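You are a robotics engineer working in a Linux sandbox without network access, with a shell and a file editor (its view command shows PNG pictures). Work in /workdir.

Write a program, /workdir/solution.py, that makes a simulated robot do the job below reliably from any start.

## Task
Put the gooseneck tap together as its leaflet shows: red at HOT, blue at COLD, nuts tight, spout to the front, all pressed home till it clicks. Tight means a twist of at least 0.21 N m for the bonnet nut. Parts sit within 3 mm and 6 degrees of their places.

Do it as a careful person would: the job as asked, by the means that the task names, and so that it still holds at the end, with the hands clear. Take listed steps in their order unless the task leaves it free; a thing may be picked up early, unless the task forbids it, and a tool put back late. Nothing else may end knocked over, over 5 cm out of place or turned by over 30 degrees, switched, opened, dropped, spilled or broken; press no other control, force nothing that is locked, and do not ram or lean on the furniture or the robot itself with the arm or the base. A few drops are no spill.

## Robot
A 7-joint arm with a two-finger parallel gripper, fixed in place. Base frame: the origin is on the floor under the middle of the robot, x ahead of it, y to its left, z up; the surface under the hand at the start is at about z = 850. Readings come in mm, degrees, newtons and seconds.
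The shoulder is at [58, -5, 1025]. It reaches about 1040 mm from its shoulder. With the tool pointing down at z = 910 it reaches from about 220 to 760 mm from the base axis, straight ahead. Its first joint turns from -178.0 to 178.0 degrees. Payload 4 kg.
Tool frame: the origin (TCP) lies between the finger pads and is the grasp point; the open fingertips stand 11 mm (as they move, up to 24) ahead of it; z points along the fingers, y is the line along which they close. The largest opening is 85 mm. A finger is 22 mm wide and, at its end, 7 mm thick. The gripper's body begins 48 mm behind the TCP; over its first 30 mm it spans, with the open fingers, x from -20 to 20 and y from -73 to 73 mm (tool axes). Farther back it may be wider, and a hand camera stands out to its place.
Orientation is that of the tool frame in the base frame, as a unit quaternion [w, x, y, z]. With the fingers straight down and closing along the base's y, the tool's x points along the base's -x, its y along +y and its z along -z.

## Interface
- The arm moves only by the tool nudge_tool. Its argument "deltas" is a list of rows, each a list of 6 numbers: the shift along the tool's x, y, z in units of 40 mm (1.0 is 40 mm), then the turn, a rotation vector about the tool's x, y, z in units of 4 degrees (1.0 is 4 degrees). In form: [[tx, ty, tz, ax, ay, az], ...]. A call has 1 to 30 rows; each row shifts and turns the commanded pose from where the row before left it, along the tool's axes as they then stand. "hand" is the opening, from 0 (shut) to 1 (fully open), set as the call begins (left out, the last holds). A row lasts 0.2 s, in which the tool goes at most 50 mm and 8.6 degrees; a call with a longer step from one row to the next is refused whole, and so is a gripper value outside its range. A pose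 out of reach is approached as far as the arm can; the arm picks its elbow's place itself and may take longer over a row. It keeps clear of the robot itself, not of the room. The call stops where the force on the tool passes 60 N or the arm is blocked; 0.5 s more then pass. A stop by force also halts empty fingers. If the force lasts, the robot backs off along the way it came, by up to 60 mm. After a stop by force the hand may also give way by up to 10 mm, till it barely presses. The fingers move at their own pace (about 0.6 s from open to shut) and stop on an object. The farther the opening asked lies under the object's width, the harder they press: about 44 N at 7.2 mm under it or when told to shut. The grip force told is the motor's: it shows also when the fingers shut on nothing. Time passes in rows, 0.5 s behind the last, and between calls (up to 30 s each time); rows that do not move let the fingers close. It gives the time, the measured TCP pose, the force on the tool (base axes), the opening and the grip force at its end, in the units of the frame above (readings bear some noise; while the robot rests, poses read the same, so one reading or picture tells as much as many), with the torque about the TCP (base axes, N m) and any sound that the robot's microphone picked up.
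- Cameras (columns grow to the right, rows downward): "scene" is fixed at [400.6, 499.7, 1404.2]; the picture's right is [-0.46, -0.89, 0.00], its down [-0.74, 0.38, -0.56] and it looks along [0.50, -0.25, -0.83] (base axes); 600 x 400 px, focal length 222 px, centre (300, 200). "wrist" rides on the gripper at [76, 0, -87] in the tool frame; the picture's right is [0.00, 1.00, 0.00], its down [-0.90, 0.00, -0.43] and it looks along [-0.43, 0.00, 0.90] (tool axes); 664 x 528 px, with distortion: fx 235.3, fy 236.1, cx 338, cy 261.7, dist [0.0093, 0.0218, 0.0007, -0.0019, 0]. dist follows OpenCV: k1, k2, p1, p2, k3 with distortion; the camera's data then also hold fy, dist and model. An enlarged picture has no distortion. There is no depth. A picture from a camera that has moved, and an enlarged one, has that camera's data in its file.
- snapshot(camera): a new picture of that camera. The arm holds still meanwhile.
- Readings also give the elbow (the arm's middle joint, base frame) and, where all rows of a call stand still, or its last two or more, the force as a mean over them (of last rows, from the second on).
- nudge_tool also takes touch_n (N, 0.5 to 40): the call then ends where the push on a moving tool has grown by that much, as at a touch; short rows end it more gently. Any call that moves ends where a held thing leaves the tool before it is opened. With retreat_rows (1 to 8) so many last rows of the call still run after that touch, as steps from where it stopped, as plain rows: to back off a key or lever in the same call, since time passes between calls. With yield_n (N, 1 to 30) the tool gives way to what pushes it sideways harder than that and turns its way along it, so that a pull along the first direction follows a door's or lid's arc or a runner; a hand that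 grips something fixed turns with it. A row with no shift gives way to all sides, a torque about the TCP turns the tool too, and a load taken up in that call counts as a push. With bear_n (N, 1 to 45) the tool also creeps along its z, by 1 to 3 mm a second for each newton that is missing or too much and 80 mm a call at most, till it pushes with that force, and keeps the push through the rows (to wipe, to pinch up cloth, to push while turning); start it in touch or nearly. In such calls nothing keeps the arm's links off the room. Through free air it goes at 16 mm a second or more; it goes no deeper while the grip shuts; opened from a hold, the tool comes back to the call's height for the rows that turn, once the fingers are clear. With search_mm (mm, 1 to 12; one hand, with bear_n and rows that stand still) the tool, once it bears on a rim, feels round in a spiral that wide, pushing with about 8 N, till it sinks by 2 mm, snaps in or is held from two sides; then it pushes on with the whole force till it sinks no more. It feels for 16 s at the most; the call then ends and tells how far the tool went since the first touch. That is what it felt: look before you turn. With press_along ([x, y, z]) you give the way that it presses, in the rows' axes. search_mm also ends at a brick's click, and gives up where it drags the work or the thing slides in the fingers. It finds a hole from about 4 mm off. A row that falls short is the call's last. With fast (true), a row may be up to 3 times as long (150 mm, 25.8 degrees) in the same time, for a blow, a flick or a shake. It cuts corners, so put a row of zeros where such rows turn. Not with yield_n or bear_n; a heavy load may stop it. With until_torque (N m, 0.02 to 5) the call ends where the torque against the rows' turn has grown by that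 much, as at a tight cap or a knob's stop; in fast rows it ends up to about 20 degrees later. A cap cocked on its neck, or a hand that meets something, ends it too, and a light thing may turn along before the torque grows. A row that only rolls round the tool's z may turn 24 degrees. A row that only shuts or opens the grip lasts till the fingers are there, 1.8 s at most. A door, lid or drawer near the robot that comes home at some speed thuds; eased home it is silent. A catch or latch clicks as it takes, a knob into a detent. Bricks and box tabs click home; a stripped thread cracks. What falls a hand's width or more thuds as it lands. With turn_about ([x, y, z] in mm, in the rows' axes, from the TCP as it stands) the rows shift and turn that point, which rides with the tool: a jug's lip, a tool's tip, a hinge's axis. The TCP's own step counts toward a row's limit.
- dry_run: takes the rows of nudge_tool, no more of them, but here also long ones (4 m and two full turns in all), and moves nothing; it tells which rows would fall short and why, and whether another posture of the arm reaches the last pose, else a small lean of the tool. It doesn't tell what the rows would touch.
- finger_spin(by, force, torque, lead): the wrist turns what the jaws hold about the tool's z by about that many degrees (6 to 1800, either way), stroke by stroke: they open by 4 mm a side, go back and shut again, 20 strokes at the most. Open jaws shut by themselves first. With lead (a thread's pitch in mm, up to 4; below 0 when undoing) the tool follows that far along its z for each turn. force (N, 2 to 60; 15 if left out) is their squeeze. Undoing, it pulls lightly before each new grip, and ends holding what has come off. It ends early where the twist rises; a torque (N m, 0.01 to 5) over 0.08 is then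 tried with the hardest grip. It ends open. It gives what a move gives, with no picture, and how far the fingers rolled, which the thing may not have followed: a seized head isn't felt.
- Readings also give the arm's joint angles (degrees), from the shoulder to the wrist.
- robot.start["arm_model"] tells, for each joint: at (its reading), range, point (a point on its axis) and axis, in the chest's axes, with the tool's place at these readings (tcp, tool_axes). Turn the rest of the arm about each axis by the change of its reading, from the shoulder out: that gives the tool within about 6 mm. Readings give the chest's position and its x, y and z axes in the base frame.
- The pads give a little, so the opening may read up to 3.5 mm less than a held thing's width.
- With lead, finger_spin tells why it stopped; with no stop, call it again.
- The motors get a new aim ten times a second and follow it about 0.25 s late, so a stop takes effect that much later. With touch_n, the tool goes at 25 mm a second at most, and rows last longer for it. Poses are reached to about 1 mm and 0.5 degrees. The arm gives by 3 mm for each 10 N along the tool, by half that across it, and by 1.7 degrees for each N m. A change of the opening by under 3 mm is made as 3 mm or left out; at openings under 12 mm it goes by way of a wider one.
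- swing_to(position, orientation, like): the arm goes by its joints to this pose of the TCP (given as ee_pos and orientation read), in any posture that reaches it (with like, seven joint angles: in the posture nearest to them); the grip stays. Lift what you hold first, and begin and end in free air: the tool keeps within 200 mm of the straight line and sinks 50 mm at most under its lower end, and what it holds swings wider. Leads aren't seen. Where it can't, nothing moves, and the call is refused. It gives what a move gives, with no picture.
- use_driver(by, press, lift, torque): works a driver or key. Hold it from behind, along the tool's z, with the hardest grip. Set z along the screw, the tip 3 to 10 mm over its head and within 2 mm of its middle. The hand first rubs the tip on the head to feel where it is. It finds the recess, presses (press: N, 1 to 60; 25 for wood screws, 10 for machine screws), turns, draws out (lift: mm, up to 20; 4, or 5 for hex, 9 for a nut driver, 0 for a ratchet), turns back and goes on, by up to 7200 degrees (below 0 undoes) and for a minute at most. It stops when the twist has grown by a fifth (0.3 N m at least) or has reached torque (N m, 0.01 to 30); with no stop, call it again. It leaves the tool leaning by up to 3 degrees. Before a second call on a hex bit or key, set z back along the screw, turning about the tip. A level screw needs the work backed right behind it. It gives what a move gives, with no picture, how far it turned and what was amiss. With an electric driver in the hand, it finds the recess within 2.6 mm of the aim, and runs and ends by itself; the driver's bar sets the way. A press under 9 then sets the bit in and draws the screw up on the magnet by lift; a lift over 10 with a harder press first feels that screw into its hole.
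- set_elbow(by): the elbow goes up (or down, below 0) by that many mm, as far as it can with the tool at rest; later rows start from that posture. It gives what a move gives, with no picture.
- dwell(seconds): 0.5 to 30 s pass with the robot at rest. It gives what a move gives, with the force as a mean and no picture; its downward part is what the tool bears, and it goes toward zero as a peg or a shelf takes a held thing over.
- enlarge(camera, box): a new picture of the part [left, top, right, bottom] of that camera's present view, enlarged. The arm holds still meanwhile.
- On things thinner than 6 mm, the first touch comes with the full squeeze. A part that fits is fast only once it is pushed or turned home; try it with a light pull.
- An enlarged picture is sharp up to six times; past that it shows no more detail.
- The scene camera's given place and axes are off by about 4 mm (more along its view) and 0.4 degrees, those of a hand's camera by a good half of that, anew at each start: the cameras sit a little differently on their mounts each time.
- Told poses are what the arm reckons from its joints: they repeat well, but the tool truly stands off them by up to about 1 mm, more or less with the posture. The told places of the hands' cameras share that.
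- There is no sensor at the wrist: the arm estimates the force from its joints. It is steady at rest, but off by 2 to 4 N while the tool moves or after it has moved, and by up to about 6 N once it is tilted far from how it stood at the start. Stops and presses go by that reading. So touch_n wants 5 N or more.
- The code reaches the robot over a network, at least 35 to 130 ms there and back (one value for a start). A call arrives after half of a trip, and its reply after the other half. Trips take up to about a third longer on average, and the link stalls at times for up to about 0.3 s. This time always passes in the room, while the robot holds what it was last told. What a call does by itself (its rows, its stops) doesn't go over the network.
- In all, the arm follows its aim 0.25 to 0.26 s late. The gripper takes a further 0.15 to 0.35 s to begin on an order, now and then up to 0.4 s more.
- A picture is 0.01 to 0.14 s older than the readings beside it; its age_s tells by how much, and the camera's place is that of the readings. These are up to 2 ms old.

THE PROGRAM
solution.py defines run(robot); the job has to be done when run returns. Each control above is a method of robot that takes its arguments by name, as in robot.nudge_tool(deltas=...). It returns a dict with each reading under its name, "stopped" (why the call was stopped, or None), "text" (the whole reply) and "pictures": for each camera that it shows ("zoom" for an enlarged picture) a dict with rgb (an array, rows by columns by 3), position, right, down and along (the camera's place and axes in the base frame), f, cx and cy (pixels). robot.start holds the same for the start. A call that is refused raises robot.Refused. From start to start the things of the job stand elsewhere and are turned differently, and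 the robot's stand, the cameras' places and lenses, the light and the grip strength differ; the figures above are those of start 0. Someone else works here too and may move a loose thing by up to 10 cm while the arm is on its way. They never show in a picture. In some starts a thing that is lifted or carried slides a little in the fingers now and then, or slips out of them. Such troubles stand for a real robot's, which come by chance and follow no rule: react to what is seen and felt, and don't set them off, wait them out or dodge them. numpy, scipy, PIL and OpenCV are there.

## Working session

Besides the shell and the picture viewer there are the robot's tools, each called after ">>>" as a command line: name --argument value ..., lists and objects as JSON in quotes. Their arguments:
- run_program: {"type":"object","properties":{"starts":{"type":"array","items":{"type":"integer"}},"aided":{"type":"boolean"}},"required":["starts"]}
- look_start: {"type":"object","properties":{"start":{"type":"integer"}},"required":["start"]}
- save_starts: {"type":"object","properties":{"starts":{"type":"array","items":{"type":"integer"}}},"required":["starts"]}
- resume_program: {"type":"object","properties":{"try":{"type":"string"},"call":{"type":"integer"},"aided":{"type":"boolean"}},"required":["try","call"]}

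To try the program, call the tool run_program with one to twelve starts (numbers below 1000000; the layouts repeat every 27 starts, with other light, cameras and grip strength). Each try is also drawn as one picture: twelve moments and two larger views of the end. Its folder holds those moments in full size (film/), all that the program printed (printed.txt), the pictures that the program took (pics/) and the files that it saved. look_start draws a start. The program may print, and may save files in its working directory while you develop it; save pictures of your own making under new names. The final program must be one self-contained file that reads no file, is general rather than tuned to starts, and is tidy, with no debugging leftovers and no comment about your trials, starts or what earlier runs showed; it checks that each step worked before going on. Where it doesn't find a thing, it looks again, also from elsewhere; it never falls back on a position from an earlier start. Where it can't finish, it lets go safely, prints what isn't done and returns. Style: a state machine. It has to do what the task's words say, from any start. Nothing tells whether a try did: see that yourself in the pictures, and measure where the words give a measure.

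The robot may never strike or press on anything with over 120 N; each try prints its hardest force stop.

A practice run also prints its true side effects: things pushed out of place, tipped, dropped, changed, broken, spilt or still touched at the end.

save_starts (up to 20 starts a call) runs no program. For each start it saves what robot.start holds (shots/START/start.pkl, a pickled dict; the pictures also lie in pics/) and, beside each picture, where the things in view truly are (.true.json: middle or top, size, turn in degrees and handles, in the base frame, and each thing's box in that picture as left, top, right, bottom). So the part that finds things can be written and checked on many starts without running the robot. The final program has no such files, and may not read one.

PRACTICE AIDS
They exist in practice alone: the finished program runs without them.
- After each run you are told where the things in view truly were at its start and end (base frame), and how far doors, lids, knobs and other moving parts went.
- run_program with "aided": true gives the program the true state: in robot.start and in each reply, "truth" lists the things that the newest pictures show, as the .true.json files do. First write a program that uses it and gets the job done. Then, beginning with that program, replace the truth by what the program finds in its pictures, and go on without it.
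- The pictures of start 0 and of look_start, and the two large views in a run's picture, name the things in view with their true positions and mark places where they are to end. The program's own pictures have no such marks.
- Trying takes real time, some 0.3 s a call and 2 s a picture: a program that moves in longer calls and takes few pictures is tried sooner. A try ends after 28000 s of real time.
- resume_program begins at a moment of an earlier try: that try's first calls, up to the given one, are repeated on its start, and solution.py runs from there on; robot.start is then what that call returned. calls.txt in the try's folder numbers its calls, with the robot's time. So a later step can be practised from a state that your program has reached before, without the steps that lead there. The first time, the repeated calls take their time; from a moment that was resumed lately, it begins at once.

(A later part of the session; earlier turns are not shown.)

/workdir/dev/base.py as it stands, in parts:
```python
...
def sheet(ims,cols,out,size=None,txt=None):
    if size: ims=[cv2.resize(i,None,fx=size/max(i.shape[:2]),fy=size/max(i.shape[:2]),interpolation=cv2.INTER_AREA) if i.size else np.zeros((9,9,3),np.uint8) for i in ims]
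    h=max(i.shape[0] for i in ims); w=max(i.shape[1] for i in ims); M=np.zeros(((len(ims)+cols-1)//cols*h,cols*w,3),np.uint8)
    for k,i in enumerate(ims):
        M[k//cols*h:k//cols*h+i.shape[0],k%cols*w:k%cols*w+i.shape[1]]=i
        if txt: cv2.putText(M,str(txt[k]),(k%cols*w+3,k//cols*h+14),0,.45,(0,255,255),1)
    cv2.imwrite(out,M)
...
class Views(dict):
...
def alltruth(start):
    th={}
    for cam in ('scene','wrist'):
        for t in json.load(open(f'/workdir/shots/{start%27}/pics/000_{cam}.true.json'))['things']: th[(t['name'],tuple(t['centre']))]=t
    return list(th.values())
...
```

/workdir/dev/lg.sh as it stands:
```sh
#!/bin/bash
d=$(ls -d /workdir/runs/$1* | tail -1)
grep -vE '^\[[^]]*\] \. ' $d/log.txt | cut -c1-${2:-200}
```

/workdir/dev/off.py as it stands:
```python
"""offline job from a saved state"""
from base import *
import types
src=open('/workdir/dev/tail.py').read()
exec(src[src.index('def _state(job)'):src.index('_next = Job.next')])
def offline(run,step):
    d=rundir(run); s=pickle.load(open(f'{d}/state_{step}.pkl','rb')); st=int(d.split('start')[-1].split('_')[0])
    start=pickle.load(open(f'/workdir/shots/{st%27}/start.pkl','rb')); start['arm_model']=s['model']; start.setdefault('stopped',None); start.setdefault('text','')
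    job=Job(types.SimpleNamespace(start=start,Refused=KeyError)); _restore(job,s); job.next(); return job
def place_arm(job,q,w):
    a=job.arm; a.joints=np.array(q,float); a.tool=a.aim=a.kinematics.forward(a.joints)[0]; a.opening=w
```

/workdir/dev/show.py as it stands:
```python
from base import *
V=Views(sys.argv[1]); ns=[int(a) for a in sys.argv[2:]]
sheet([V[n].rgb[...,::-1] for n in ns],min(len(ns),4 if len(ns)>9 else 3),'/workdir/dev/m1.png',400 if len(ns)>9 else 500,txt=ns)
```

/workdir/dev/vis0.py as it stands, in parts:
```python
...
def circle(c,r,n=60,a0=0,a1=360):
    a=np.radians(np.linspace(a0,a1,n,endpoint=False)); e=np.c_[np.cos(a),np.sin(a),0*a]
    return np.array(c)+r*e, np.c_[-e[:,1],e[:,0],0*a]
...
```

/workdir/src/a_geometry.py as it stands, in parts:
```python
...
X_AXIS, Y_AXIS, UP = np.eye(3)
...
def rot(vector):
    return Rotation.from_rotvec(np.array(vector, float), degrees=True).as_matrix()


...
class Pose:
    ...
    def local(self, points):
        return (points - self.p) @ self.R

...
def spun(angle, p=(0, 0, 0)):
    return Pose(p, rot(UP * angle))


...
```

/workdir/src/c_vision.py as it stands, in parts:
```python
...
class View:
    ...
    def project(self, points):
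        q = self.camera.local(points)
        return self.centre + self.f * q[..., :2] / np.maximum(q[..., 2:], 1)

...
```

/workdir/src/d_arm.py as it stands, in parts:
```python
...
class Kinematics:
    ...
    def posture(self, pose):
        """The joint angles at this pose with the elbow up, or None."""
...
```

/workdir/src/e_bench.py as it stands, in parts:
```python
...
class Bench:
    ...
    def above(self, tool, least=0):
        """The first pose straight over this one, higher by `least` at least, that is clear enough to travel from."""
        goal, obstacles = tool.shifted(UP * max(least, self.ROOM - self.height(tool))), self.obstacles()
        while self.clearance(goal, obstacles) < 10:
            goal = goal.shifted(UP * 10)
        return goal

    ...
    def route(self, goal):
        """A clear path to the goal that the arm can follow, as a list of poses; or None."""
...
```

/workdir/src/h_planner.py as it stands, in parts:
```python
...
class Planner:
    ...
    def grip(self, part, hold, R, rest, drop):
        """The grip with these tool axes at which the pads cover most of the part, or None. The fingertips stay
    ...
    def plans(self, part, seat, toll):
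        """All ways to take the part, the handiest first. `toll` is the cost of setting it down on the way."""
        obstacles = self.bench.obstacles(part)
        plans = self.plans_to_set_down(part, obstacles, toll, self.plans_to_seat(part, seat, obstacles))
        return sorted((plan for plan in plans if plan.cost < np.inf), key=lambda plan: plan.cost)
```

>>> run_program --starts '[0,26,23,14]'

```text
start 0: the program ran to its end; ended at 1030 s after 445 calls; force stops 0; side effects: none; picture: runs/019_start0/film.png
truly, at the start (base frame, mm): tap body middle [548.0, 195.0, 885.0], turned 61.0 degrees; hot cartridge middle [414.0, 434.0, 886.0], turned 151.0 degrees; bell cover middle [568.0, 507.0, 877.0], turned 155.0 degrees; cold cartridge middle [398.0, 247.0, 881.0], turned 138.0 degrees; bell cover middle [543.0, 592.0, 877.0], turned 67.0 degrees; drain pull rod middle [461.0, 560.0, 894.0], turned -90.0 degrees; bonnet nut middle [500.0, 415.0, 862.0], turned -90.0 degrees; cross handle middle [449.0, -11.0, 867.0], turned -143.0 degrees; bonnet nut middle [500.0, 485.0, 862.0], turned -90.0 degrees; cross handle middle [363.0, -128.0, 863.0], turned -21.0 degrees; cold button middle [608.0, -10.0, 864.0], turned 90.0 degrees; gooseneck spout middle [576.0, -91.0, 924.0], turned 0.0 degrees; tap trim tray middle [498.0, -107.0, 863.0], turned -90.0 degrees; gooseneck tap leaflet middle [765.0, 190.0, 983.0], turned -90.0 degrees
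truly, at the end (base frame, mm): tap body middle [548.0, 195.0, 885.0], turned 61.0 degrees; bell cover middle [523.0, 152.0, 914.0], turned 154.0 degrees; bell cover middle [574.0, 240.0, 914.0], turned 68.0 degrees; drain pull rod middle [531.0, 206.0, 931.0], turned -87.0 degrees; cross handle middle [523.0, 151.0, 952.0], turned -30.0 degrees; hot button middle [569.0, -45.0, 862.0], turned 178.0 degrees; cross handle middle [573.0, 240.0, 952.0], turned -30.0 degrees; cold button middle [580.0, 25.0, 863.0], turned 69.0 degrees; gooseneck spout middle [576.0, 179.0, 962.0], turned 59.0 degrees; tap trim tray middle [482.0, -90.0, 863.0], turned -81.0 degrees; gold ring middle [692.0, -275.0, 857.0], turned 90.0 degrees; silver ring middle [692.0, -310.0, 857.0], turned 90.0 degrees; jewelry tray middle [720.0, -350.0, 858.0], turned -90.0 degrees; reading glasses middle [742.0, -370.0, 862.0], turned -86.0 degrees; gooseneck tap leaflet middle [765.0, 190.0, 983.0], turned -90.0 degrees; ultrasonic cleaner lid middle [951.0, -350.0, 968.0], turned to -0.0 degrees (shut 0.0, open 105.0)
truly, parts that move: saturday lid of the weekly pill box turns from 0 (shut) to 120 (open) degrees: -0 at the start, -0 to -0 on the way, -0 at the end; friday lid of the weekly pill box turns from 0 (shut) to 120 (open) degrees: -0 at the start, -0 to -0 on the way, -0 at the end; uv sanitizer lid turns from 0 (shut) to 105 (open) degrees: -0 at the start, -0 to -0 on the way, -0 at the end; thursday lid of the weekly pill box turns from 0 (shut) to 120 (open) degrees: -0 at the start, -0 to -0 on the way, -0 at the end; ultrasonic cleaner lid turns from 0 (shut) to 105 (open) degrees: -0 at the start, -0 to -0 on the way, -0 at the end
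!! SETBACK PICK hot button there is no way to grip the hot button
!! SETBACK PICK hot button there is no way to grip the hot button
!! SETBACK PICK hot button there is no way to grip the hot button
!! SETBACK PICK hot button there is no way to grip the hot button
!! SETBACK PICK hot button there is no way to grip the hot button
!! SETBACK PICK hot button there is no way to grip the hot button
!! SETBACK PICK hot button there is no way to grip the hot button
!! SETBACK PICK hot button there is no way to grip the hot button
!! SETBACK PICK hot button there is no way to grip the hot button
!! SETBACK PICK hot button there is no way to grip the hot button
!! SETBACK PICK hot button there is no way to grip the hot button
Stopped, because there is no way to grip the hot button. Not done: hot button, cold button.

start 26: the program ran to its end; ended at 737 s after 265 calls; force stops 0; side effects: none; picture: runs/019_start26/film.png
truly, at the start (base frame, mm): tap body middle [541.0, 128.0, 885.0], turned 178.0 degrees; hot cartridge middle [508.0, 315.0, 881.0], turned -159.0 degrees; bell cover middle [657.0, 565.0, 877.0], turned 34.0 degrees; cold cartridge middle [466.0, 268.0, 881.0], turned 92.0 degrees; bell cover middle [579.0, 557.0, 877.0], turned 95.0 degrees; drain pull rod middle [533.0, 564.0, 894.0], turned -93.0 degrees; bonnet nut middle [563.0, 417.0, 862.0], turned -93.0 degrees; cross handle middle [600.0, -9.0, 867.0], turned -40.0 degrees; hot button middle [407.0, -145.0, 859.0], turned -91.0 degrees; bonnet nut middle [567.0, 486.0, 862.0], turned -93.0 degrees; cross handle middle [536.0, -181.0, 867.0], turned -166.0 degrees; cold button middle [557.0, -116.0, 863.0], turned 38.0 degrees; gooseneck spout middle [630.0, -111.0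, 924.0], turned -3.0 degrees; tap trim tray middle [551.0, -122.0, 863.0], turned -93.0 degrees
truly, at the end (base frame, mm): tap body middle [541.0, 128.0, 885.0], turned 178.0 degrees; bell cover middle [657.0, 566.0, 877.0], turned 34.0 degrees; bell cover middle [579.0, 557.0, 877.0], turned 95.0 degrees; drain pull rod middle [533.0, 564.0, 894.0], turned -93.0 degrees; bonnet nut middle [592.0, 126.0, 919.0], turned -120.0 degrees; cross handle middle [600.0, -9.0, 867.0], turned -40.0 degrees; bonnet nut middle [490.0, 130.0, 919.0], turned -92.0 degrees; cross handle middle [536.0, -181.0, 867.0], turned -166.0 degrees; cold button middle [557.0, -116.0, 863.0], turned 38.0 degrees; gooseneck spout middle [630.0, -111.0, 924.0], turned -3.0 degrees; tap parts tray middle [567.0, 491.0, 864.0], turned -93.0 degrees; saturday lid of the weekly pill box middle [682.0, 685.0, 874.0], turned to -0.0 degrees (shut 0.0, open 120.0); friday lid of the weekly pill box middle [682.0, 716.0, 874.0], turned to -0.0 degrees (shut 0.0, open 120.0); thursday lid of the weekly pill box middle [682.0, 748.0, 874.0], turned to -0.0 degrees (shut 0.0, open 120.0); wednesday lid of the weekly pill box middle [682.0, 780.0, 874.0], turned to -0.0 degrees (shut 0.0, open 120.0); weekly pill box middle [685.0, 780.0, 861.0], turned -90.0 degrees
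truly, parts that move: saturday lid of the weekly pill box turns from 0 (shut) to 120 (open) degrees: -0 at the start, -0 to -0 on the way, -0 at the end; friday lid of the weekly pill box turns from 0 (shut) to 120 (open) degrees: -0 at the start, -0 to -0 on the way, -0 at the end; thursday lid of the weekly pill box turns from 0 (shut) to 120 (open) degrees: -0 at the start, -0 to -0 on the way, -0 at the end; wednesday lid of the weekly pill box turns from 0 (shut) to 120 (open) degrees: -0 at the start, -0 to -0 on the way, -0 at the end
!! SETBACK PICK bonnet nut the bonnet nut is not where it was
!! SETBACK PICK bell cover there is no way to grip the bell cover
!! SETBACK PICK bell cover there is no way to grip the bell cover
!! SETBACK PICK bell cover there is no way to grip the bell cover
!! SETBACK PICK bell cover there is no way to grip the bell cover
!! SETBACK PICK bell cover there is no way to grip the bell cover
!! SETBACK PICK bell cover there is no way to grip the bell cover
!! SETBACK PICK bell cover there is no way to grip the bell cover
!! SETBACK PICK bell cover there is no way to grip the bell cover
!! SETBACK PICK bell cover there is no way to grip the bell cover
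!! SETBACK PICK bell cover there is no way to grip the bell cover
!! SETBACK PICK bell cover there is no way to grip the bell cover
Stopped, because there is no way to grip the bell cover. Not done: bell cover, bell cover, pull rod, spout, cross handle, cross handle, hot button, cold button.

start 23: the program ran to its end; ended at 1071 s after 440 calls; force stops 0; side effects: none; picture: runs/019_start23/film.png
truly, at the start (base frame, mm): tap body middle [541.0, 119.0, 885.0], turned -23.0 degrees; hot cartridge middle [378.0, 273.0, 881.0], turned -64.0 degrees; bell cover middle [609.0, 424.0, 877.0], turned 22.0 degrees; cold cartridge middle [409.0, 355.0, 886.0], turned 26.0 degrees; bell cover middle [599.0, 518.0, 877.0], turned 142.0 degrees; drain pull rod middle [471.0, 511.0, 894.0], turned -86.0 degrees; bonnet nut middle [503.0, 365.0, 862.0], turned 57.0 degrees; cross handle middle [434.0, -20.0, 863.0], turned -117.0 degrees; hot button middle [571.0, -246.0, 862.0], turned -103.0 degrees; bonnet nut middle [508.0, 478.0, 862.0], turned 7.0 degrees; cross handle middle [399.0, -198.0, 867.0], turned 13.0 degrees; cold button middle [593.0, -154.0, 862.0], turned 149.0 degrees; gooseneck spout middle [578.0, -144.0, 924.0], turned 0.0 degrees; tap parts tray middle [514.0, 443.0, 864.0], turned -86.0 degrees
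truly, at the end (base frame, mm): tap body middle [541.0, 119.0, 885.0], turned -23.0 degrees; bell cover middle [495.0, 139.0, 914.0], turned 76.0 degrees; bell cover middle [588.0, 99.0, 914.0], turned 138.0 degrees; drain pull rod middle [551.0, 139.0, 931.0], turned -87.0 degrees; cross handle middle [495.0, 139.0, 952.0], turned -113.0 degrees; hot button middle [495.0, 139.0, 966.0], turned -66.0 degrees; cross handle middle [588.0, 99.0, 952.0], turned 67.0 degrees; cold button middle [588.0, 99.0, 966.0], turned 42.0 degrees; gooseneck spout middle [529.0, 90.0, 962.0], turned -23.0 degrees; gooseneck tap leaflet middle [765.0, 140.0, 983.0], turned -90.0 degrees; tap trim tray middle [501.0, -160.0, 863.0], turned -90.0 degrees
truly, parts that move: saturday lid of the weekly pill box turns from 0 (shut) to 120 (open) degrees: -0 at the start, -0 to -0 on the way, -0 at the end; friday lid of the weekly pill box turns from 0 (shut) to 120 (open) degrees: -0 at the start, -0 to -0 on the way, -0 at the end; uv sanitizer start button slides from 0 (shut) to 3 (open) mm: -0 at the start, -0 to -0 on the way, -0 at the end
The tap is put together.

start 14: the program ran to its end; ended at 906 s after 370 calls; force stops 0; side effects: none; picture: runs/019_start14/film.png
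truly, at the start (base frame, mm): tap body middle [508.0, 143.0, 885.0], turned 81.0 degrees; hot cartridge middle [385.0, 158.0, 881.0], turned -48.0 degrees; bell cover middle [592.0, 396.0, 877.0], turned 175.0 degrees; cold cartridge middle [396.0, 226.0, 881.0], turned 82.0 degrees; bell cover middle [561.0, 462.0, 877.0], turned 102.0 degrees; drain pull rod middle [463.0, 509.0, 894.0], turned -89.0 degrees; bonnet nut middle [504.0, 364.0, 862.0], turned -89.0 degrees; cross handle middle [526.0, -19.0, 863.0], turned -169.0 degrees; hot button middle [598.0, -10.0, 859.0], turned -2.0 degrees; bonnet nut middle [503.0, 409.0, 862.0], turned -90.0 degrees; cross handle middle [439.0, -55.0, 867.0], turned -40.0 degrees; cold button middle [545.0, -219.0, 862.0], turned -5.0 degrees; gooseneck spout middle [578.0, -144.0, 924.0], turned 0.0 degrees; tap parts tray middle [503.0, 439.0, 864.0], turned -89.0 degrees
truly, at the end (base frame, mm): tap body middle [508.0, 144.0, 885.0], turned 81.0 degrees; bell cover middle [517.0, 194.0, 914.0], turned 107.0 degrees; drain pull rod middle [466.0, 376.0, 860.0], turned -23.0 degrees; cross handle middle [526.0, -19.0, 863.0], turned -169.0 degrees; hot button middle [598.0, -10.0, 859.0], turned -2.0 degrees; gooseneck spout middle [578.0, -144.0, 924.0], turned 0.0 degrees; tap parts tray middle [503.0, 439.0, 864.0], turned -89.0 degrees; gooseneck tap leaflet middle [759.0, 183.0, 983.0], turned -91.0 degrees; saturday lid of the weekly pill box middle [632.0, 635.0, 874.0], turned to -0.0 degrees (shut 0.0, open 120.0); friday lid of the weekly pill box middle [632.0, 667.0, 874.0], turned to -0.0 degrees (shut 0.0, open 120.0); thursday lid of the weekly pill box middle [632.0, 698.0, 874.0], turned to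 -0.0 degrees (shut 0.0, open 120.0)
truly, parts that move: monday lid of the weekly pill box turns from 0 (shut) to 120 (open) degrees: -0 at the start, -0 to -0 on the way, -0 at the end; toothbrush button slides from 0 (shut) to 3 (open) mm: -0 at the start, -0 to -0 on the way, -0 at the end; battery tester button slides from 0 (shut) to 3 (open) mm: -0 at the start, -0 to -0 on the way, -0 at the end; saturday lid of the weekly pill box turns from 0 (shut) to 120 (open) degrees: -0 at the start, -0 to -0 on the way, -0 at the end; friday lid of the weekly pill box turns from 0 (shut) to 120 (open) degrees: -0 at the start, -0 to -0 on the way, -0 at the end; thursday lid of the weekly pill box turns from 0 (shut) to 120 (open) degrees: -0 at the start, -0 to -0 on the way, -0 at the end
!! SETBACK INSERT bonnet nut the arm was stopped on its way
!! SETBACK INSERT pull rod the arm was stopped on its way
!! SETBACK PICK pull rod the pull rod is not where it was
!! SETBACK PICK pull rod the fingers have not got the pull rod
!! SETBACK PICK pull rod the fingers have not got the pull rod
!! SETBACK PICK pull rod the pull rod is not where it was
!! SETBACK PICK pull rod the pull rod is not where it was
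!! SETBACK PICK pull rod the pull rod is not where it was
!! SETBACK PICK pull rod the pull rod is not where it was
!! SETBACK PICK pull rod the fingers have not got the pull rod
!! SETBACK PICK pull rod the pull rod has slipped out
!! SETBACK PICK pull rod the pull rod is not where it was
Stopped, because the pull rod is not where it was. Not done: pull rod, spout, cross handle, cross handle, hot button, cold button.
```

```bash
cd /workdir/dev; ./lg.sh 019_start0 170 | sed -n '/step 10/,$p' | head -20; echo; ./lg.sh 019_start26 170 | sed -n '/step 4/,$p' | head -12; echo;  ./lg.sh 019_start14 200 | sed -n '/step 6/,$p' | head -70
```

```text
[356 1259s] #### step 10 after call 356
[356 1259s] == LOCATE hot button
[360 1269s] confirm hot button 0.0 [594.9 -75.9 862.6] -0.0 180.0 None
[364 1275s] find hot button [(0.46, ([569., -45., 860.]), 90), (0.23, ([569., -40., 860.]), 90), (0.15, ([577., -41., 866.]), 90)]
[364 1277s] find cold button [(0.43, ([579., 26., 858.]), 8), (0.42, ([579., 26., 862.]), 180), (0.37, ([580., 25., 863.]), 90)]
[368 1285s] confirm hot button 0.38 [568.9 -45.8 860.1] 31.2 90.0 None
[368 1285s] == PICK hot button
[368 1285s] !! SETBACK PICK hot button there is no way to grip the hot button
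[368 1285s] == RECOVER hot button
[371 1289s] == LOCATE hot button
[375 1293s] confirm hot button 0.35 [569.1 -46. 860.3] 34.6 90.0 None
[375 1293s] == PICK hot button
[375 1294s] !! SETBACK PICK hot button there is no way to grip the hot button
[375 1294s] == RECOVER hot button
[380 1304s] == LOCATE hot button
[384 1310s] confirm hot button 0.83 [570.1 -45.2 861.7] -0.0 180.0 None
[384 1310s] == PICK hot button
[384 1311s] !! SETBACK PICK hot button there is no way to grip the hot button
[384 1311s] == RECOVER hot button
[387 1315s] == LOCATE hot button

[184 812s] #### step 4 after call 184
[184 812s] == LOCATE bell cover
[188 819s] confirm bell cover 0.61 [578.5 556.5 876.8] -0.1 1.2 | truth off [-0.5 -0.5 -0.2] yaw 95.0 tilt 0
[188 819s] == PICK bell cover
[188 825s] !! SETBACK PICK bell cover there is no way to grip the bell cover
[188 825s] == RECOVER bell cover
[191 832s] == LOCATE bell cover
[195 837s] confirm bell cover 0.55 [578.9 556.5 876.8] 0.1 0.0 | truth off [-0.1 -0.5 -0.2] yaw 95.0 tilt 0
[195 837s] == PICK bell cover
[195 841s] !! SETBACK PICK bell cover there is no way to grip the bell cover
[195 841s] == RECOVER bell cover
[200 852s] == LOCATE bell cover

[212 892s] #### step 6 after call 212
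[212 892s] == LOCATE pull rod
[216 899s] confirm pull rod 0.58 [462.2 510.1 893.6] -0.3 2.0 | truth off [-0.8 1.1 -0.4] yaw -89.0 tilt 2
[216 899s] == PICK pull rod
[218 902s] plan 14 [1.01 1.75 87.83] -120 12 27 None 11
[220 904s] hover 0.65 [0.09 0.06 -0.01]
[225 915s] == INSERT pull rod
[226 919s] !! SETBACK INSERT pull rod the arm was stopped on its way
[226 919s] == RECOVER pull rod
[229 921s] == LOCATE pull rod
[233 928s] confirm pull rod 0.32 [459.7 351. 856.2] -91.9 85.5 | truth off [-3.3 -158. -37.8] yaw -89.0 tilt 2
[233 928s] == PICK pull rod
[235 935s] plan 169 [-16.6 -0. 87.94] 0 36 27 None 50
[237 938s] hover 0.08 [0.16 0.14 0.]
[237 938s] !! SETBACK PICK pull rod the pull rod is not where it was
[237 938s] == RECOVER pull rod
[243 946s] == LOCATE pull rod
[247 953s] confirm pull rod 0.32 [465.6 353.2 855.7] -91.5 85.5 | truth off [2.6 -155.8 -38.3] yaw -89.0 tilt 2
[247 953s] == PICK pull rod
[249 960s] plan 194 [-18.44 -0. 69.79] 0 86 27 85.5 0
[251 963s] hover 0.34 [-0.12 0.35 -0.01]
[252 965s] !! SETBACK PICK pull rod the fingers have not got the pull rod
[252 965s] == RECOVER pull rod
[255 969s] == LOCATE pull rod
[259 976s] confirm pull rod 0.34 [463.8 352. 855.] -93.1 85.5 | truth off [0.8 -157. -39.] yaw -89.0 tilt 2
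[259 976s] == PICK pull rod
[262 990s] plan 239 [-20.25 0. 76.29] 0 61 27 85.5 24
[264 993s] hover 0.33 [0.04 0.04 -0.]
[265 995s] !! SETBACK PICK pull rod the fingers have not got the pull rod
[265 995s] == RECOVER pull rod
[268 999s] == LOCATE pull rod
[272 1006s] confirm pull rod 0.3 [464. 351.6 855.3] -93.1 85.5 | truth off [1. -157.4 -38.7] yaw -89.0 tilt 2
[272 1006s] == PICK pull rod
[274 1019s] plan 251 [-20.97 -0. 63.4] 0 109 27 85.5 24
[276 1023s] hover 0.16 [0.12 -0. 0.]
[276 1023s] !! SETBACK PICK pull rod the pull rod is not where it was
[276 1023s] == RECOVER pull rod
[281 1029s] == LOCATE pull rod
[285 1037s] confirm pull rod 0.34 [465. 352.6 853.9] -93.6 85.5 | truth off [2. -156.4 -40.1] yaw -89.0 tilt 2
[285 1037s] == PICK pull rod
[287 1044s] plan 159 [-15.09 -0. 88.64] 0 30 27 None 56
[289 1047s] hover 0.16 [0.03 0.25 0.]
[289 1047s] !! SETBACK PICK pull rod the pull rod is not where it was
[289 1047s] == RECOVER pull rod
[292 1049s] == LOCATE pull rod
[297 1059s] confirm pull rod 0.32 [464. 353.8 855.1] -93.5 85.5 | truth off [1. -155.2 -38.9] yaw -89.0 tilt 2
[297 1059s] == PICK pull rod
[299 1067s] plan 157 [-15.09 -0. 88.64] 0 30 27 None 55
[301 1070s] hover 0.16 [-0.46 0.03 0.]
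[301 1070s] !! SETBACK PICK pull rod the pull rod is not where it was
[301 1070s] == RECOVER pull rod
[304 1073s] == LOCATE pull rod
[308 1081s] confirm pull rod 0.27 [464.3 348.7 854.] -93.2 85.5 | truth off [1.3 -160.3 -40.] yaw -89.0 tilt 2
[312 1092s] find pull rod [(0.61, ([382., 347., 853.]), 86), (0.56, ([464., 389., 853.]), 85), (0.52, ([420., 312., 854.]), 89)]
[316 1102s] confirm pull rod 0.34 [382.3 347.9 853.6] -86.0 85.5 | truth off [-80.7 -161.1 -40.4] yaw -89.0 tilt 2
[316 1102s] == PICK pull rod
[318 1115s] plan 240 [-21.09 -0. 65.08] 0 110 27 85.5 24
[320 1118s] hover 0.12 [-0.03 0.01 -0.]
[320 1118s] !! SETBACK PICK pull rod the pull rod is not where it was
[320 1118s] == RECOVER pull rod
[325 1124s] == LOCATE pull rod
[329 1132s] confirm pull rod 0.28 [383.3 346.9 852.3] -83.9 85.5 | truth off [-79.7 -162.1 -41.7] yaw -89.0 tilt 2
[333 1141s] find pull rod [(0.63, ([466., 390., 859.]), 86), (0.56, ([419., 311., 852.]), 86), (0.36, ([412., 308., 855.]), 85)]
[337 1147s] confirm pull rod 0.59 [466.1 389. 858.7] -92.3 85.5 | truth off [3.1 -120. -35.3] yaw -89.0 tilt 2
[337 1147s] == PICK pull rod
[339 1157s] plan 256 [-20.97 0. 63.4] 0 109 27 85.5 24
[341 1159s] hover 0.62 [-0.25 -0.46 0.02]
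[342 1161s] !! SETBACK PICK pull rod the fingers have not got the pull rod
[342 1161s] == RECOVER pull rod
[345 1165s] == LOCATE pull rod
```

```bash
cd /workdir/dev; python3 show.py 019_start14 231 233 237 247 251 310 312 337 341; grep -E "^\[(22[2-6]|25[12]|26[45]|34[0-9]|35[0-9]) " ../runs/019_start14/log.txt | cut -c1-260
```

```text
[222 907s] . nudge_ {deltas: 2, hand: 0.0} p=[464.8 512. 942.1] yaw=-120 tilt=11.0 F=[0.4 -0.9 -0.7] M=[0.06 -0.03 0.03] w=13.6/42.3 q=[44 45 -14 60 7 65 5] 
[223 909s] . nudge_ {deltas: 5} p=[462.2 511.8 944.1] yaw=-120 tilt=12.1 F=[0.5 -0.1 -0.3] M=[-0.02 -0.01 -0.05] w=13.6/42.6 q=[45 44 -13 63 8 62 4] 
[224 914s] . nudge_ {deltas: 15} p=[462.6 512.3 970.6] yaw=-120 tilt=12.1 F=[-0.8 -0.3 -1.2] M=[0.07 -0.29 -0.18] w=13.6/43.4 q=[45 43 -13 60 8 66 4] 
[225 915s] . nudge_ {deltas: 5} p=[462.6 512.6 1024.] yaw=-120 tilt=12.0 F=[0. 0.6 -0.8] M=[-0.15 -0.16 -0.17] w=13.6/43.0 q=[45 42 -13 52 8 75 4] 
[225 915s] == INSERT pull rod
[226 919s] . nudge_ {deltas: 24} p=[470.5 393.3 1063.8] yaw=-120 tilt=12.3 F=[1. -0.9 0.9] M=[0. 0.01 -0.08] w=0.0/32.0 q=[33 28 -15 68 4 73 14] stopped in row 9: the held thing left the tool; the commande ['heard: thud']
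[226 919s] !! SETBACK INSERT pull rod the arm was stopped on its way
[226 919s] == RECOVER pull rod
[251 963s] . picture [466. 353. 856.] 47 from [469. 399. 993.]
[251 963s] hover 0.34 [-0.12 0.35 -0.01]
[252 965s] . nudge_ {deltas: 8, touch_n: 8} p=[465.5 324.3 882.3] yaw=-92 tilt=0.5 F=[-2.1 0.1 -0.1] M=[-0.05 -0.36 -0.04] w=26.9/0.0 q=[27 39 -20 85 15 59 37] stopped in row 8: the force on the tool changed by as much a 
[252 965s] !! SETBACK PICK pull rod the fingers have not got the pull rod
[252 965s] == RECOVER pull rod
[264 993s] . picture [464. 352. 855.] 47 from [465. 348. 1018.]
[264 993s] hover 0.33 [0.04 0.04 -0.]
[265 995s] . nudge_ {deltas: 8, touch_n: 8} p=[462. 316.3 880.7] yaw=-93 tilt=24.4 F=[-0.4 1.9 2.2] M=[-0.19 -0.27 -0.02] w=26.9/0.0 q=[14 32 -16 104 -22 35 78] 
[265 995s] !! SETBACK PICK pull rod the fingers have not got the pull rod
[265 995s] == RECOVER pull rod
[340 1159s] . nudge_ {deltas: 12, touch_n: 8} p=[466.2 366.1 908.3] yaw=-92 tilt=23.5 F=[0.3 -0.6 1.] M=[-0.01 -0.05 0.14] w=26.9/0.1 q=[44 54 -16 52 25 95 30] 
[341 1159s] . picture [466. 389. 859.] 47 from [471. 471. 960.]
[341 1159s] hover 0.62 [-0.25 -0.46 0.02]
[342 1161s] . nudge_ {deltas: 8, touch_n: 8} p=[466.6 366.9 884.4] yaw=-92 tilt=23.4 F=[1.5 -0.2 5.4] M=[-0.09 0.22 0.06] w=26.9/0.4 q=[44 56 -16 54 26 92 29] 
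[342 1161s] !! SETBACK PICK pull rod the fingers have not got the pull rod
[342 1161s] == RECOVER pull rod
[343 1162s] . nudge_ {deltas: 2} p=[466.6 366.9 884.4] yaw=-92 tilt=23.4 F=[1.6 -0.1 5.5] M=[-0.11 0.21 0.04] w=26.9/0.0 q=[44 56 -16 54 26 92 29] 
[344 1163s] . nudge_ {deltas: 2, hand: 0.32} p=[466.6 366.9 884.4] yaw=-92 tilt=23.4 F=[1.6 -0.2 5.6] M=[-0.1 0.2 0.05] w=26.9/0.1 q=[44 56 -16 54 26 92 29] 
[345 1165s] . nudge_ {deltas: 7} p=[465.9 366.4 959.7] yaw=-92 tilt=23.5 F=[-0.3 -1.6 0.1] M=[0.02 -0.25 -0.08] w=26.9/0.1 q=[44 52 -16 47 25 102 32] 
[345 1165s] == LOCATE pull rod
[346 1166s] . nudge_ {deltas: 6} p=[475.4 386.7 979.5] yaw=-92 tilt=0.1 F=[-0.2 1.1 -0.1] M=[-0.32 -0.2 -0.09] w=26.9/0.1 q=[32 40 -23 63 15 79 35] 
[347 1167s] . picture [466. 389. 859.] 53 from [479. 462. 1069.]
[348 1169s] . nudge_ {deltas: 13} p=[482.6 323.8 979.1] yaw=-12 tilt=0.3 F=[0.1 2.7 -0.3] M=[-0.44 -0.01 0.03] w=26.9/0.1 q=[15 40 -44 72 27 78 111] 
[349 1169s] . picture [466. 389. 859.] 53 from [408. 340. 1069.]
[349 1173s] confirm pull rod 0.49 [466.2 389.6 860.4] -92.1 87.0 | truth off [3.2 -119.4 -33.6] yaw -89.0 tilt 2
[349 1173s] == PICK pull rod
[350 1181s] . nudge_ {deltas: 2, hand: 0.32} p=[482.6 323.8 979.1] yaw=-12 tilt=0.3 F=[0.1 2.7 -0.2] M=[-0.46 -0.01 0.03] w=26.9/0.0 q=[15 40 -44 72 27 78 111] 
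[351 1183s] . set_el {by: 200} p=[482.6 323.8 979.] yaw=-12 tilt=0.3 F=[0. 2.6 -0.4] M=[-0.47 -0.08 0.08] w=26.9/0.1 q=[15 40 -43 72 27 78 111] ['out of reach, approached as far as the arm can: row 1']
[352 1186s] . nudge_ {deltas: 19} p=[464.9 349.4 961.6] yaw=-92 tilt=44.7 F=[0.7 0.4 0.7] M=[-0.09 -0.14 0.11] w=26.9/0.1 q=[-16 38 -52 105 -21 29 81] 
[352 1186s] plan 286 [-18.5 0. 80.08] 0 42 27 85.5 45
[353 1188s] . nudge_ {deltas: 12, touch_n: 8} p=[464.5 350. 908.7] yaw=-92 tilt=44.6 F=[0.4 1.3 0.9] M=[-0.29 -0.31 0.11] w=26.9/0.1 q=[-15 45 -52 109 -20 20 84] 
[354 1188s] . picture [466. 390. 860.] 47 from [465. 341. 1026.]
[354 1188s] hover 0.55 [0.48 -0.37 -0.]
[355 1190s] . nudge_ {deltas: 8, touch_n: 8} p=[464.4 349.3 881.6] yaw=-92 tilt=44.6 F=[0.9 1.6 0.6] M=[-0.22 -0.14 0.] w=26.9/0.2 q=[-14 48 -51 110 -19 17 86] 
[356 1192s] . nudge_ {deltas: 2, hand: 0.0} p=[464.5 349.3 881.5] yaw=-92 tilt=44.7 F=[-0.5 1.3 -0.6] M=[-0.12 -0.24 0.02] w=14.1/42.8 q=[-14 49 -51 110 -19 17 86] 
[357 1194s] . nudge_ {deltas: 7} p=[464.4 349.2 963.7] yaw=-92 tilt=44.7 F=[-1.7 1.6 -2.2] M=[-0.12 -0.42 -0.15] w=0.0/34.3 q=[-16 38 -53 105 -20 29 80] stopped in row 7: the held thing left the tool; the commande 
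[357 1194s] !! SETBACK PICK pull rod the pull rod has slipped out
[357 1194s] == RECOVER pull rod
[358 1195s] . nudge_ {deltas: 2} p=[464.6 349.2 963.7] yaw=-92 tilt=44.7 F=[-1.6 1.7 -2.2] M=[-0.14 -0.41 -0.14] w=0.0/34.5 q=[-16 38 -53 105 -20 29 80] 
[359 1196s] . nudge_ {deltas: 2, hand: 0.25} p=[464.6 349.2 963.7] yaw=-92 tilt=44.7 F=[-1.6 1.7 -2.3] M=[-0.13 -0.4 -0.12] w=20.8/0.1 q=[-16 38 -53 105 -20 29 80] 
```

View /workdir/dev/m1.png

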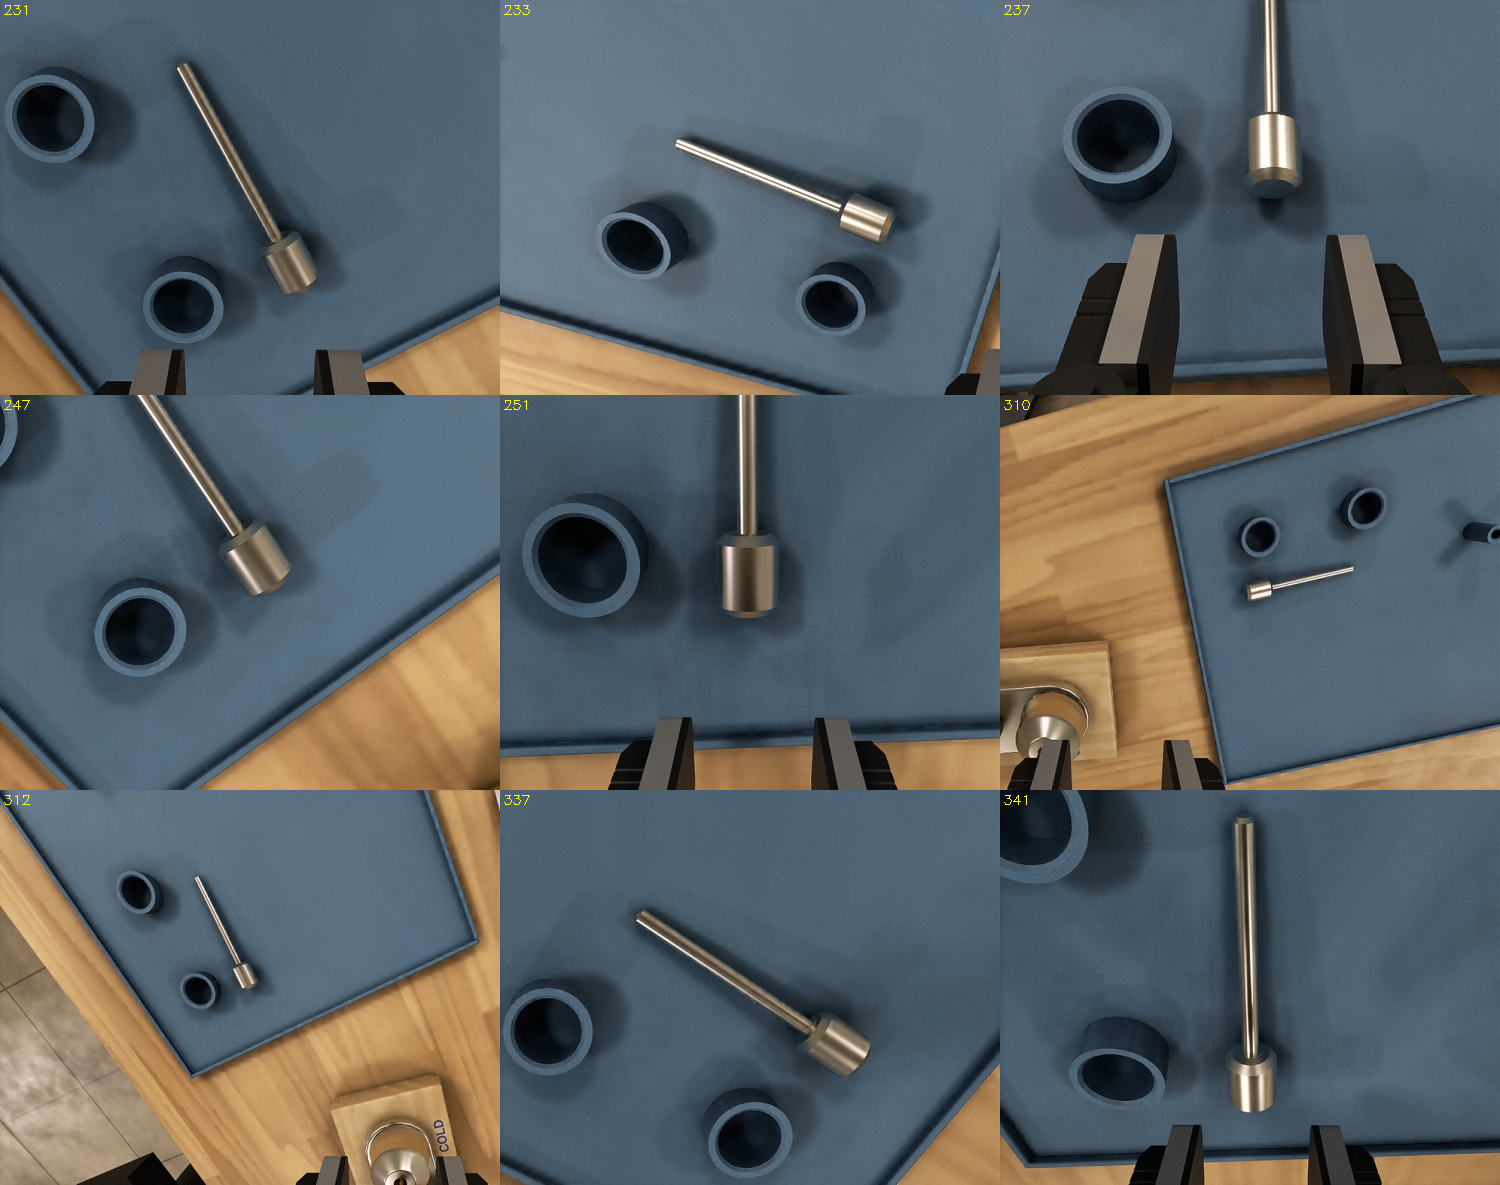

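```bash
cd /workdir/dev; cat > p3.py <<'EOF'
from off import *
def show(job,part):
    t=time.time(); plans=job.planner.plans(part,job.seat,50); print(len(plans),time.time()-t, job.bench.spots)
    for p in plans[:6]:
        tool=part.pose@p.grip; print(round(p.cost),p.release,round(180-p.grip.tilt),round(180-tool.tilt),round(tool.yaw),job.arm.kinematics.posture(tool).round(), job.bench.route(job.bench.above(tool)) is not None)
job=offline('019_start26',4); place_arm(job,[44,45,0,60,0,75,0],57); show(job,job.part)
print(job.part.pose.p,[ (p.kind.name,p.pose.p) for p in job.loose])
job=offline('019_start0',10); place_arm(job,[0,25,0,80,0,75,0],31); job.part.pose=Pose((570.1,-45.2,869.2),rot(Y_AXIS*180)); show(job,job.part)
EOF
python3 p3.py; python3 - <<'EOF'
from base import *
for s in range(27):
    T={t['name']:t for t in alltruth(s)}; out=[]
    for tray,part in (('tap parts tray','drain pull rod'),('tap trim tray','gooseneck spout')):
        if tray in T and part in T: out.append((T[tray]['size'],spun(T[tray]['yaw'],T[tray]['centre']).local(np.array(T[part]['centre'])).round().tolist()))
    print(s,out)
EOF
```

```text
0 5.773308277130127 [array([508.22, 314.33, 849.92]), array([465.94, 267.65, 849.94]), array([562.98, 416.08, 854.33]), array([566.6 , 486.34, 854.83])]
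[577.54 555.6  854.41] [('bell cover', array([577.54, 555.6 , 854.41])), ('bell cover', array([660.06, 567.05, 849.47])), ('pull rod', array([531.1 , 563.55, 855.01])), ('spout', array([560.09, 483.7 , 854.99])), ('cross handle', array([ 534.88, -181.74,  854.91])), ('cross handle', array([599.07,  -9.4 , 854.44])), ('hot button', array([ 404.97, -146.07,  868.98])), ('cold button', array([ 556.51, -116.68,  855.13]))]
0 1.667593240737915 [array([398.46, 247.49, 849.73]), array([500.49, 415.69, 855.38]), array([500.2 , 485.72, 855.52]), array([568.07, 507.69, 854.72]), array([543.2 , 593.11, 855.75])]
0 [([260.0, 250.0, 26.0], [-16.0, 78.0, 61.0])]
1 [([260.0, 250.0, 29.0], [-70.0, -41.0, 30.0])]
2 []
3 [([260.0, 250.0, 26.0], [-16.0, 78.0, 61.0])]
4 [([260.0, 250.0, 26.0], [-16.0, 78.0, 61.0])]
5 [([260.0, 250.0, 26.0], [-16.0, 79.0, 61.0])]
6 []
7 [([260.0, 250.0, 26.0], [-16.0, 78.0, 61.0])]
8 [([260.0, 250.0, 29.0], [-70.0, -38.0, 30.0])]
9 [([260.0, 250.0, 26.0], [-16.0, 78.0, 61.0])]
10 [([260.0, 250.0, 26.0], [-15.0, 77.0, 61.0])]
11 [([260.0, 250.0, 29.0], [-70.0, -40.0, 30.0])]
12 [([260.0, 250.0, 26.0], [-17.0, 78.0, 61.0])]
13 [([260.0, 250.0, 29.0], [-70.0, -40.0, 30.0])]
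14 [([260.0, 250.0, 29.0], [-71.0, -39.0, 30.0])]
15 []
16 [([260.0, 250.0, 26.0], [-16.0, 78.0, 61.0])]
17 [([260.0, 250.0, 29.0], [-70.0, -39.0, 30.0])]
18 [([260.0, 250.0, 26.0], [-16.0, 79.0, 61.0])]
19 [([260.0, 250.0, 26.0], [-15.0, 78.0, 61.0])]
20 [([260.0, 250.0, 29.0], [-70.0, -39.0, 30.0])]
21 []
22 [([260.0, 250.0, 26.0], [-16.0, 78.0, 61.0])]
23 [([260.0, 250.0, 29.0], [-71.0, -38.0, 30.0])]
24 [([260.0, 250.0, 29.0], [-70.0, -39.0, 30.0])]
25 [([260.0, 250.0, 26.0], [-15.0, 78.0, 61.0])]
26 [([260.0, 250.0, 26.0], [-15.0, 78.0, 61.0])]
```

```bash
cd /workdir/dev; ./lg.sh 019_start26 220 | grep find | head -9; cat > tr1.py <<'EOF'
from off import *
def ortho(v,frame,z,half=140,s=3):
    t=np.arange(-half,half,1/s); X,Y=np.meshgrid(t,-t); P=frame@np.dstack([X,Y,0*X+z])
    return cv2.remap(v.rgb[...,::-1].copy(),v.project(P).astype(np.float32),None,cv2.INTER_CUBIC)
ims=[]
for run,st,ns,name,pose in (('019_start14',14,(310,),'parts',spun(-89,(503,439,850))),('019_start26',26,(8,),'trim',spun(-93,(551,-122,850)))):
    V=Views(run); job=offline(run,4)
    for n in ns:
        v=V[n]
        if n<20: v.camera=v.camera@job.eye.error
        im=ortho(v,pose,5)
        for k in range(-120,121,20):
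            cv2.putText(im,str(k),(int((k+140)*3)-10,12),0,.4,(0,255,255),1); cv2.putText(im,str(k),(0,int((140-k)*3)+4),0,.4,(0,255,255),1)
            for j in range(-120,121,20): cv2.circle(im,((k+140)*3,(140-j)*3),1,(0,255,255),-1)
        ims.append(im); print(pose.local(v.camera.p))
sheet(ims,2,'m1.png')
EOF
python3 tr1.py
```

```text
[18 68s] find tap body [(0.67, ([539., 130., 885.]), 0), (0.28, ([539., 136., 885.]), 0), (0.25, ([489., 130., 885.]), 0)]
[32 156s] find spout [(0.38, ([580., 509., 924.]), 1), (0.36, ([549., 515., 923.]), 1), (0.36, ([555., 555., 924.]), 1)]
[32 159s] find pull rod [(0.74, ([532., 564., 894.]), 2), (0.25, ([511., 313., 894.]), 1), (0.24, ([630., 556., 894.]), 0)]
[32 171s] find bell cover [(0.76, ([578., 556., 877.]), 3), (0.75, ([660., 567., 872.]), 0), (0.31, ([557., 418., 870.]), 0)]
[32 181s] find hot cartridge [(0.43, ([508., 314., 880.]), 0), (0.15, ([504., 320., 888.]), 0), (0.13, ([510., 306., 880.]), 0)]
[32 200s] find cold cartridge [(0.57, ([465., 268., 881.]), 0), (0.28, ([557., -117., 880.]), 0), (0.26, ([466., 274., 883.]), 0)]
[32 218s] find cross handle [(0.57, ([535., -182., 867.]), 0), (0.56, ([599., -9., 866.]), 0), (0.18, ([773., -332., 867.]), 0)]
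[32 232s] find bonnet nut [(0.88, ([563., 416., 861.]), 0), (0.36, ([557., 409., 856.]), 0), (0.34, ([555., 417., 856.]), 0)]
[32 241s] find cold button [(0.71, ([557., -117., 863.]), 0), (0.68, ([492., 490., 866.]), 180), (0.64, ([488., 420., 864.]), 180)]
[ 158.24 -129.67  341.47]
[-44.59 -33.16 362.7 ]
```

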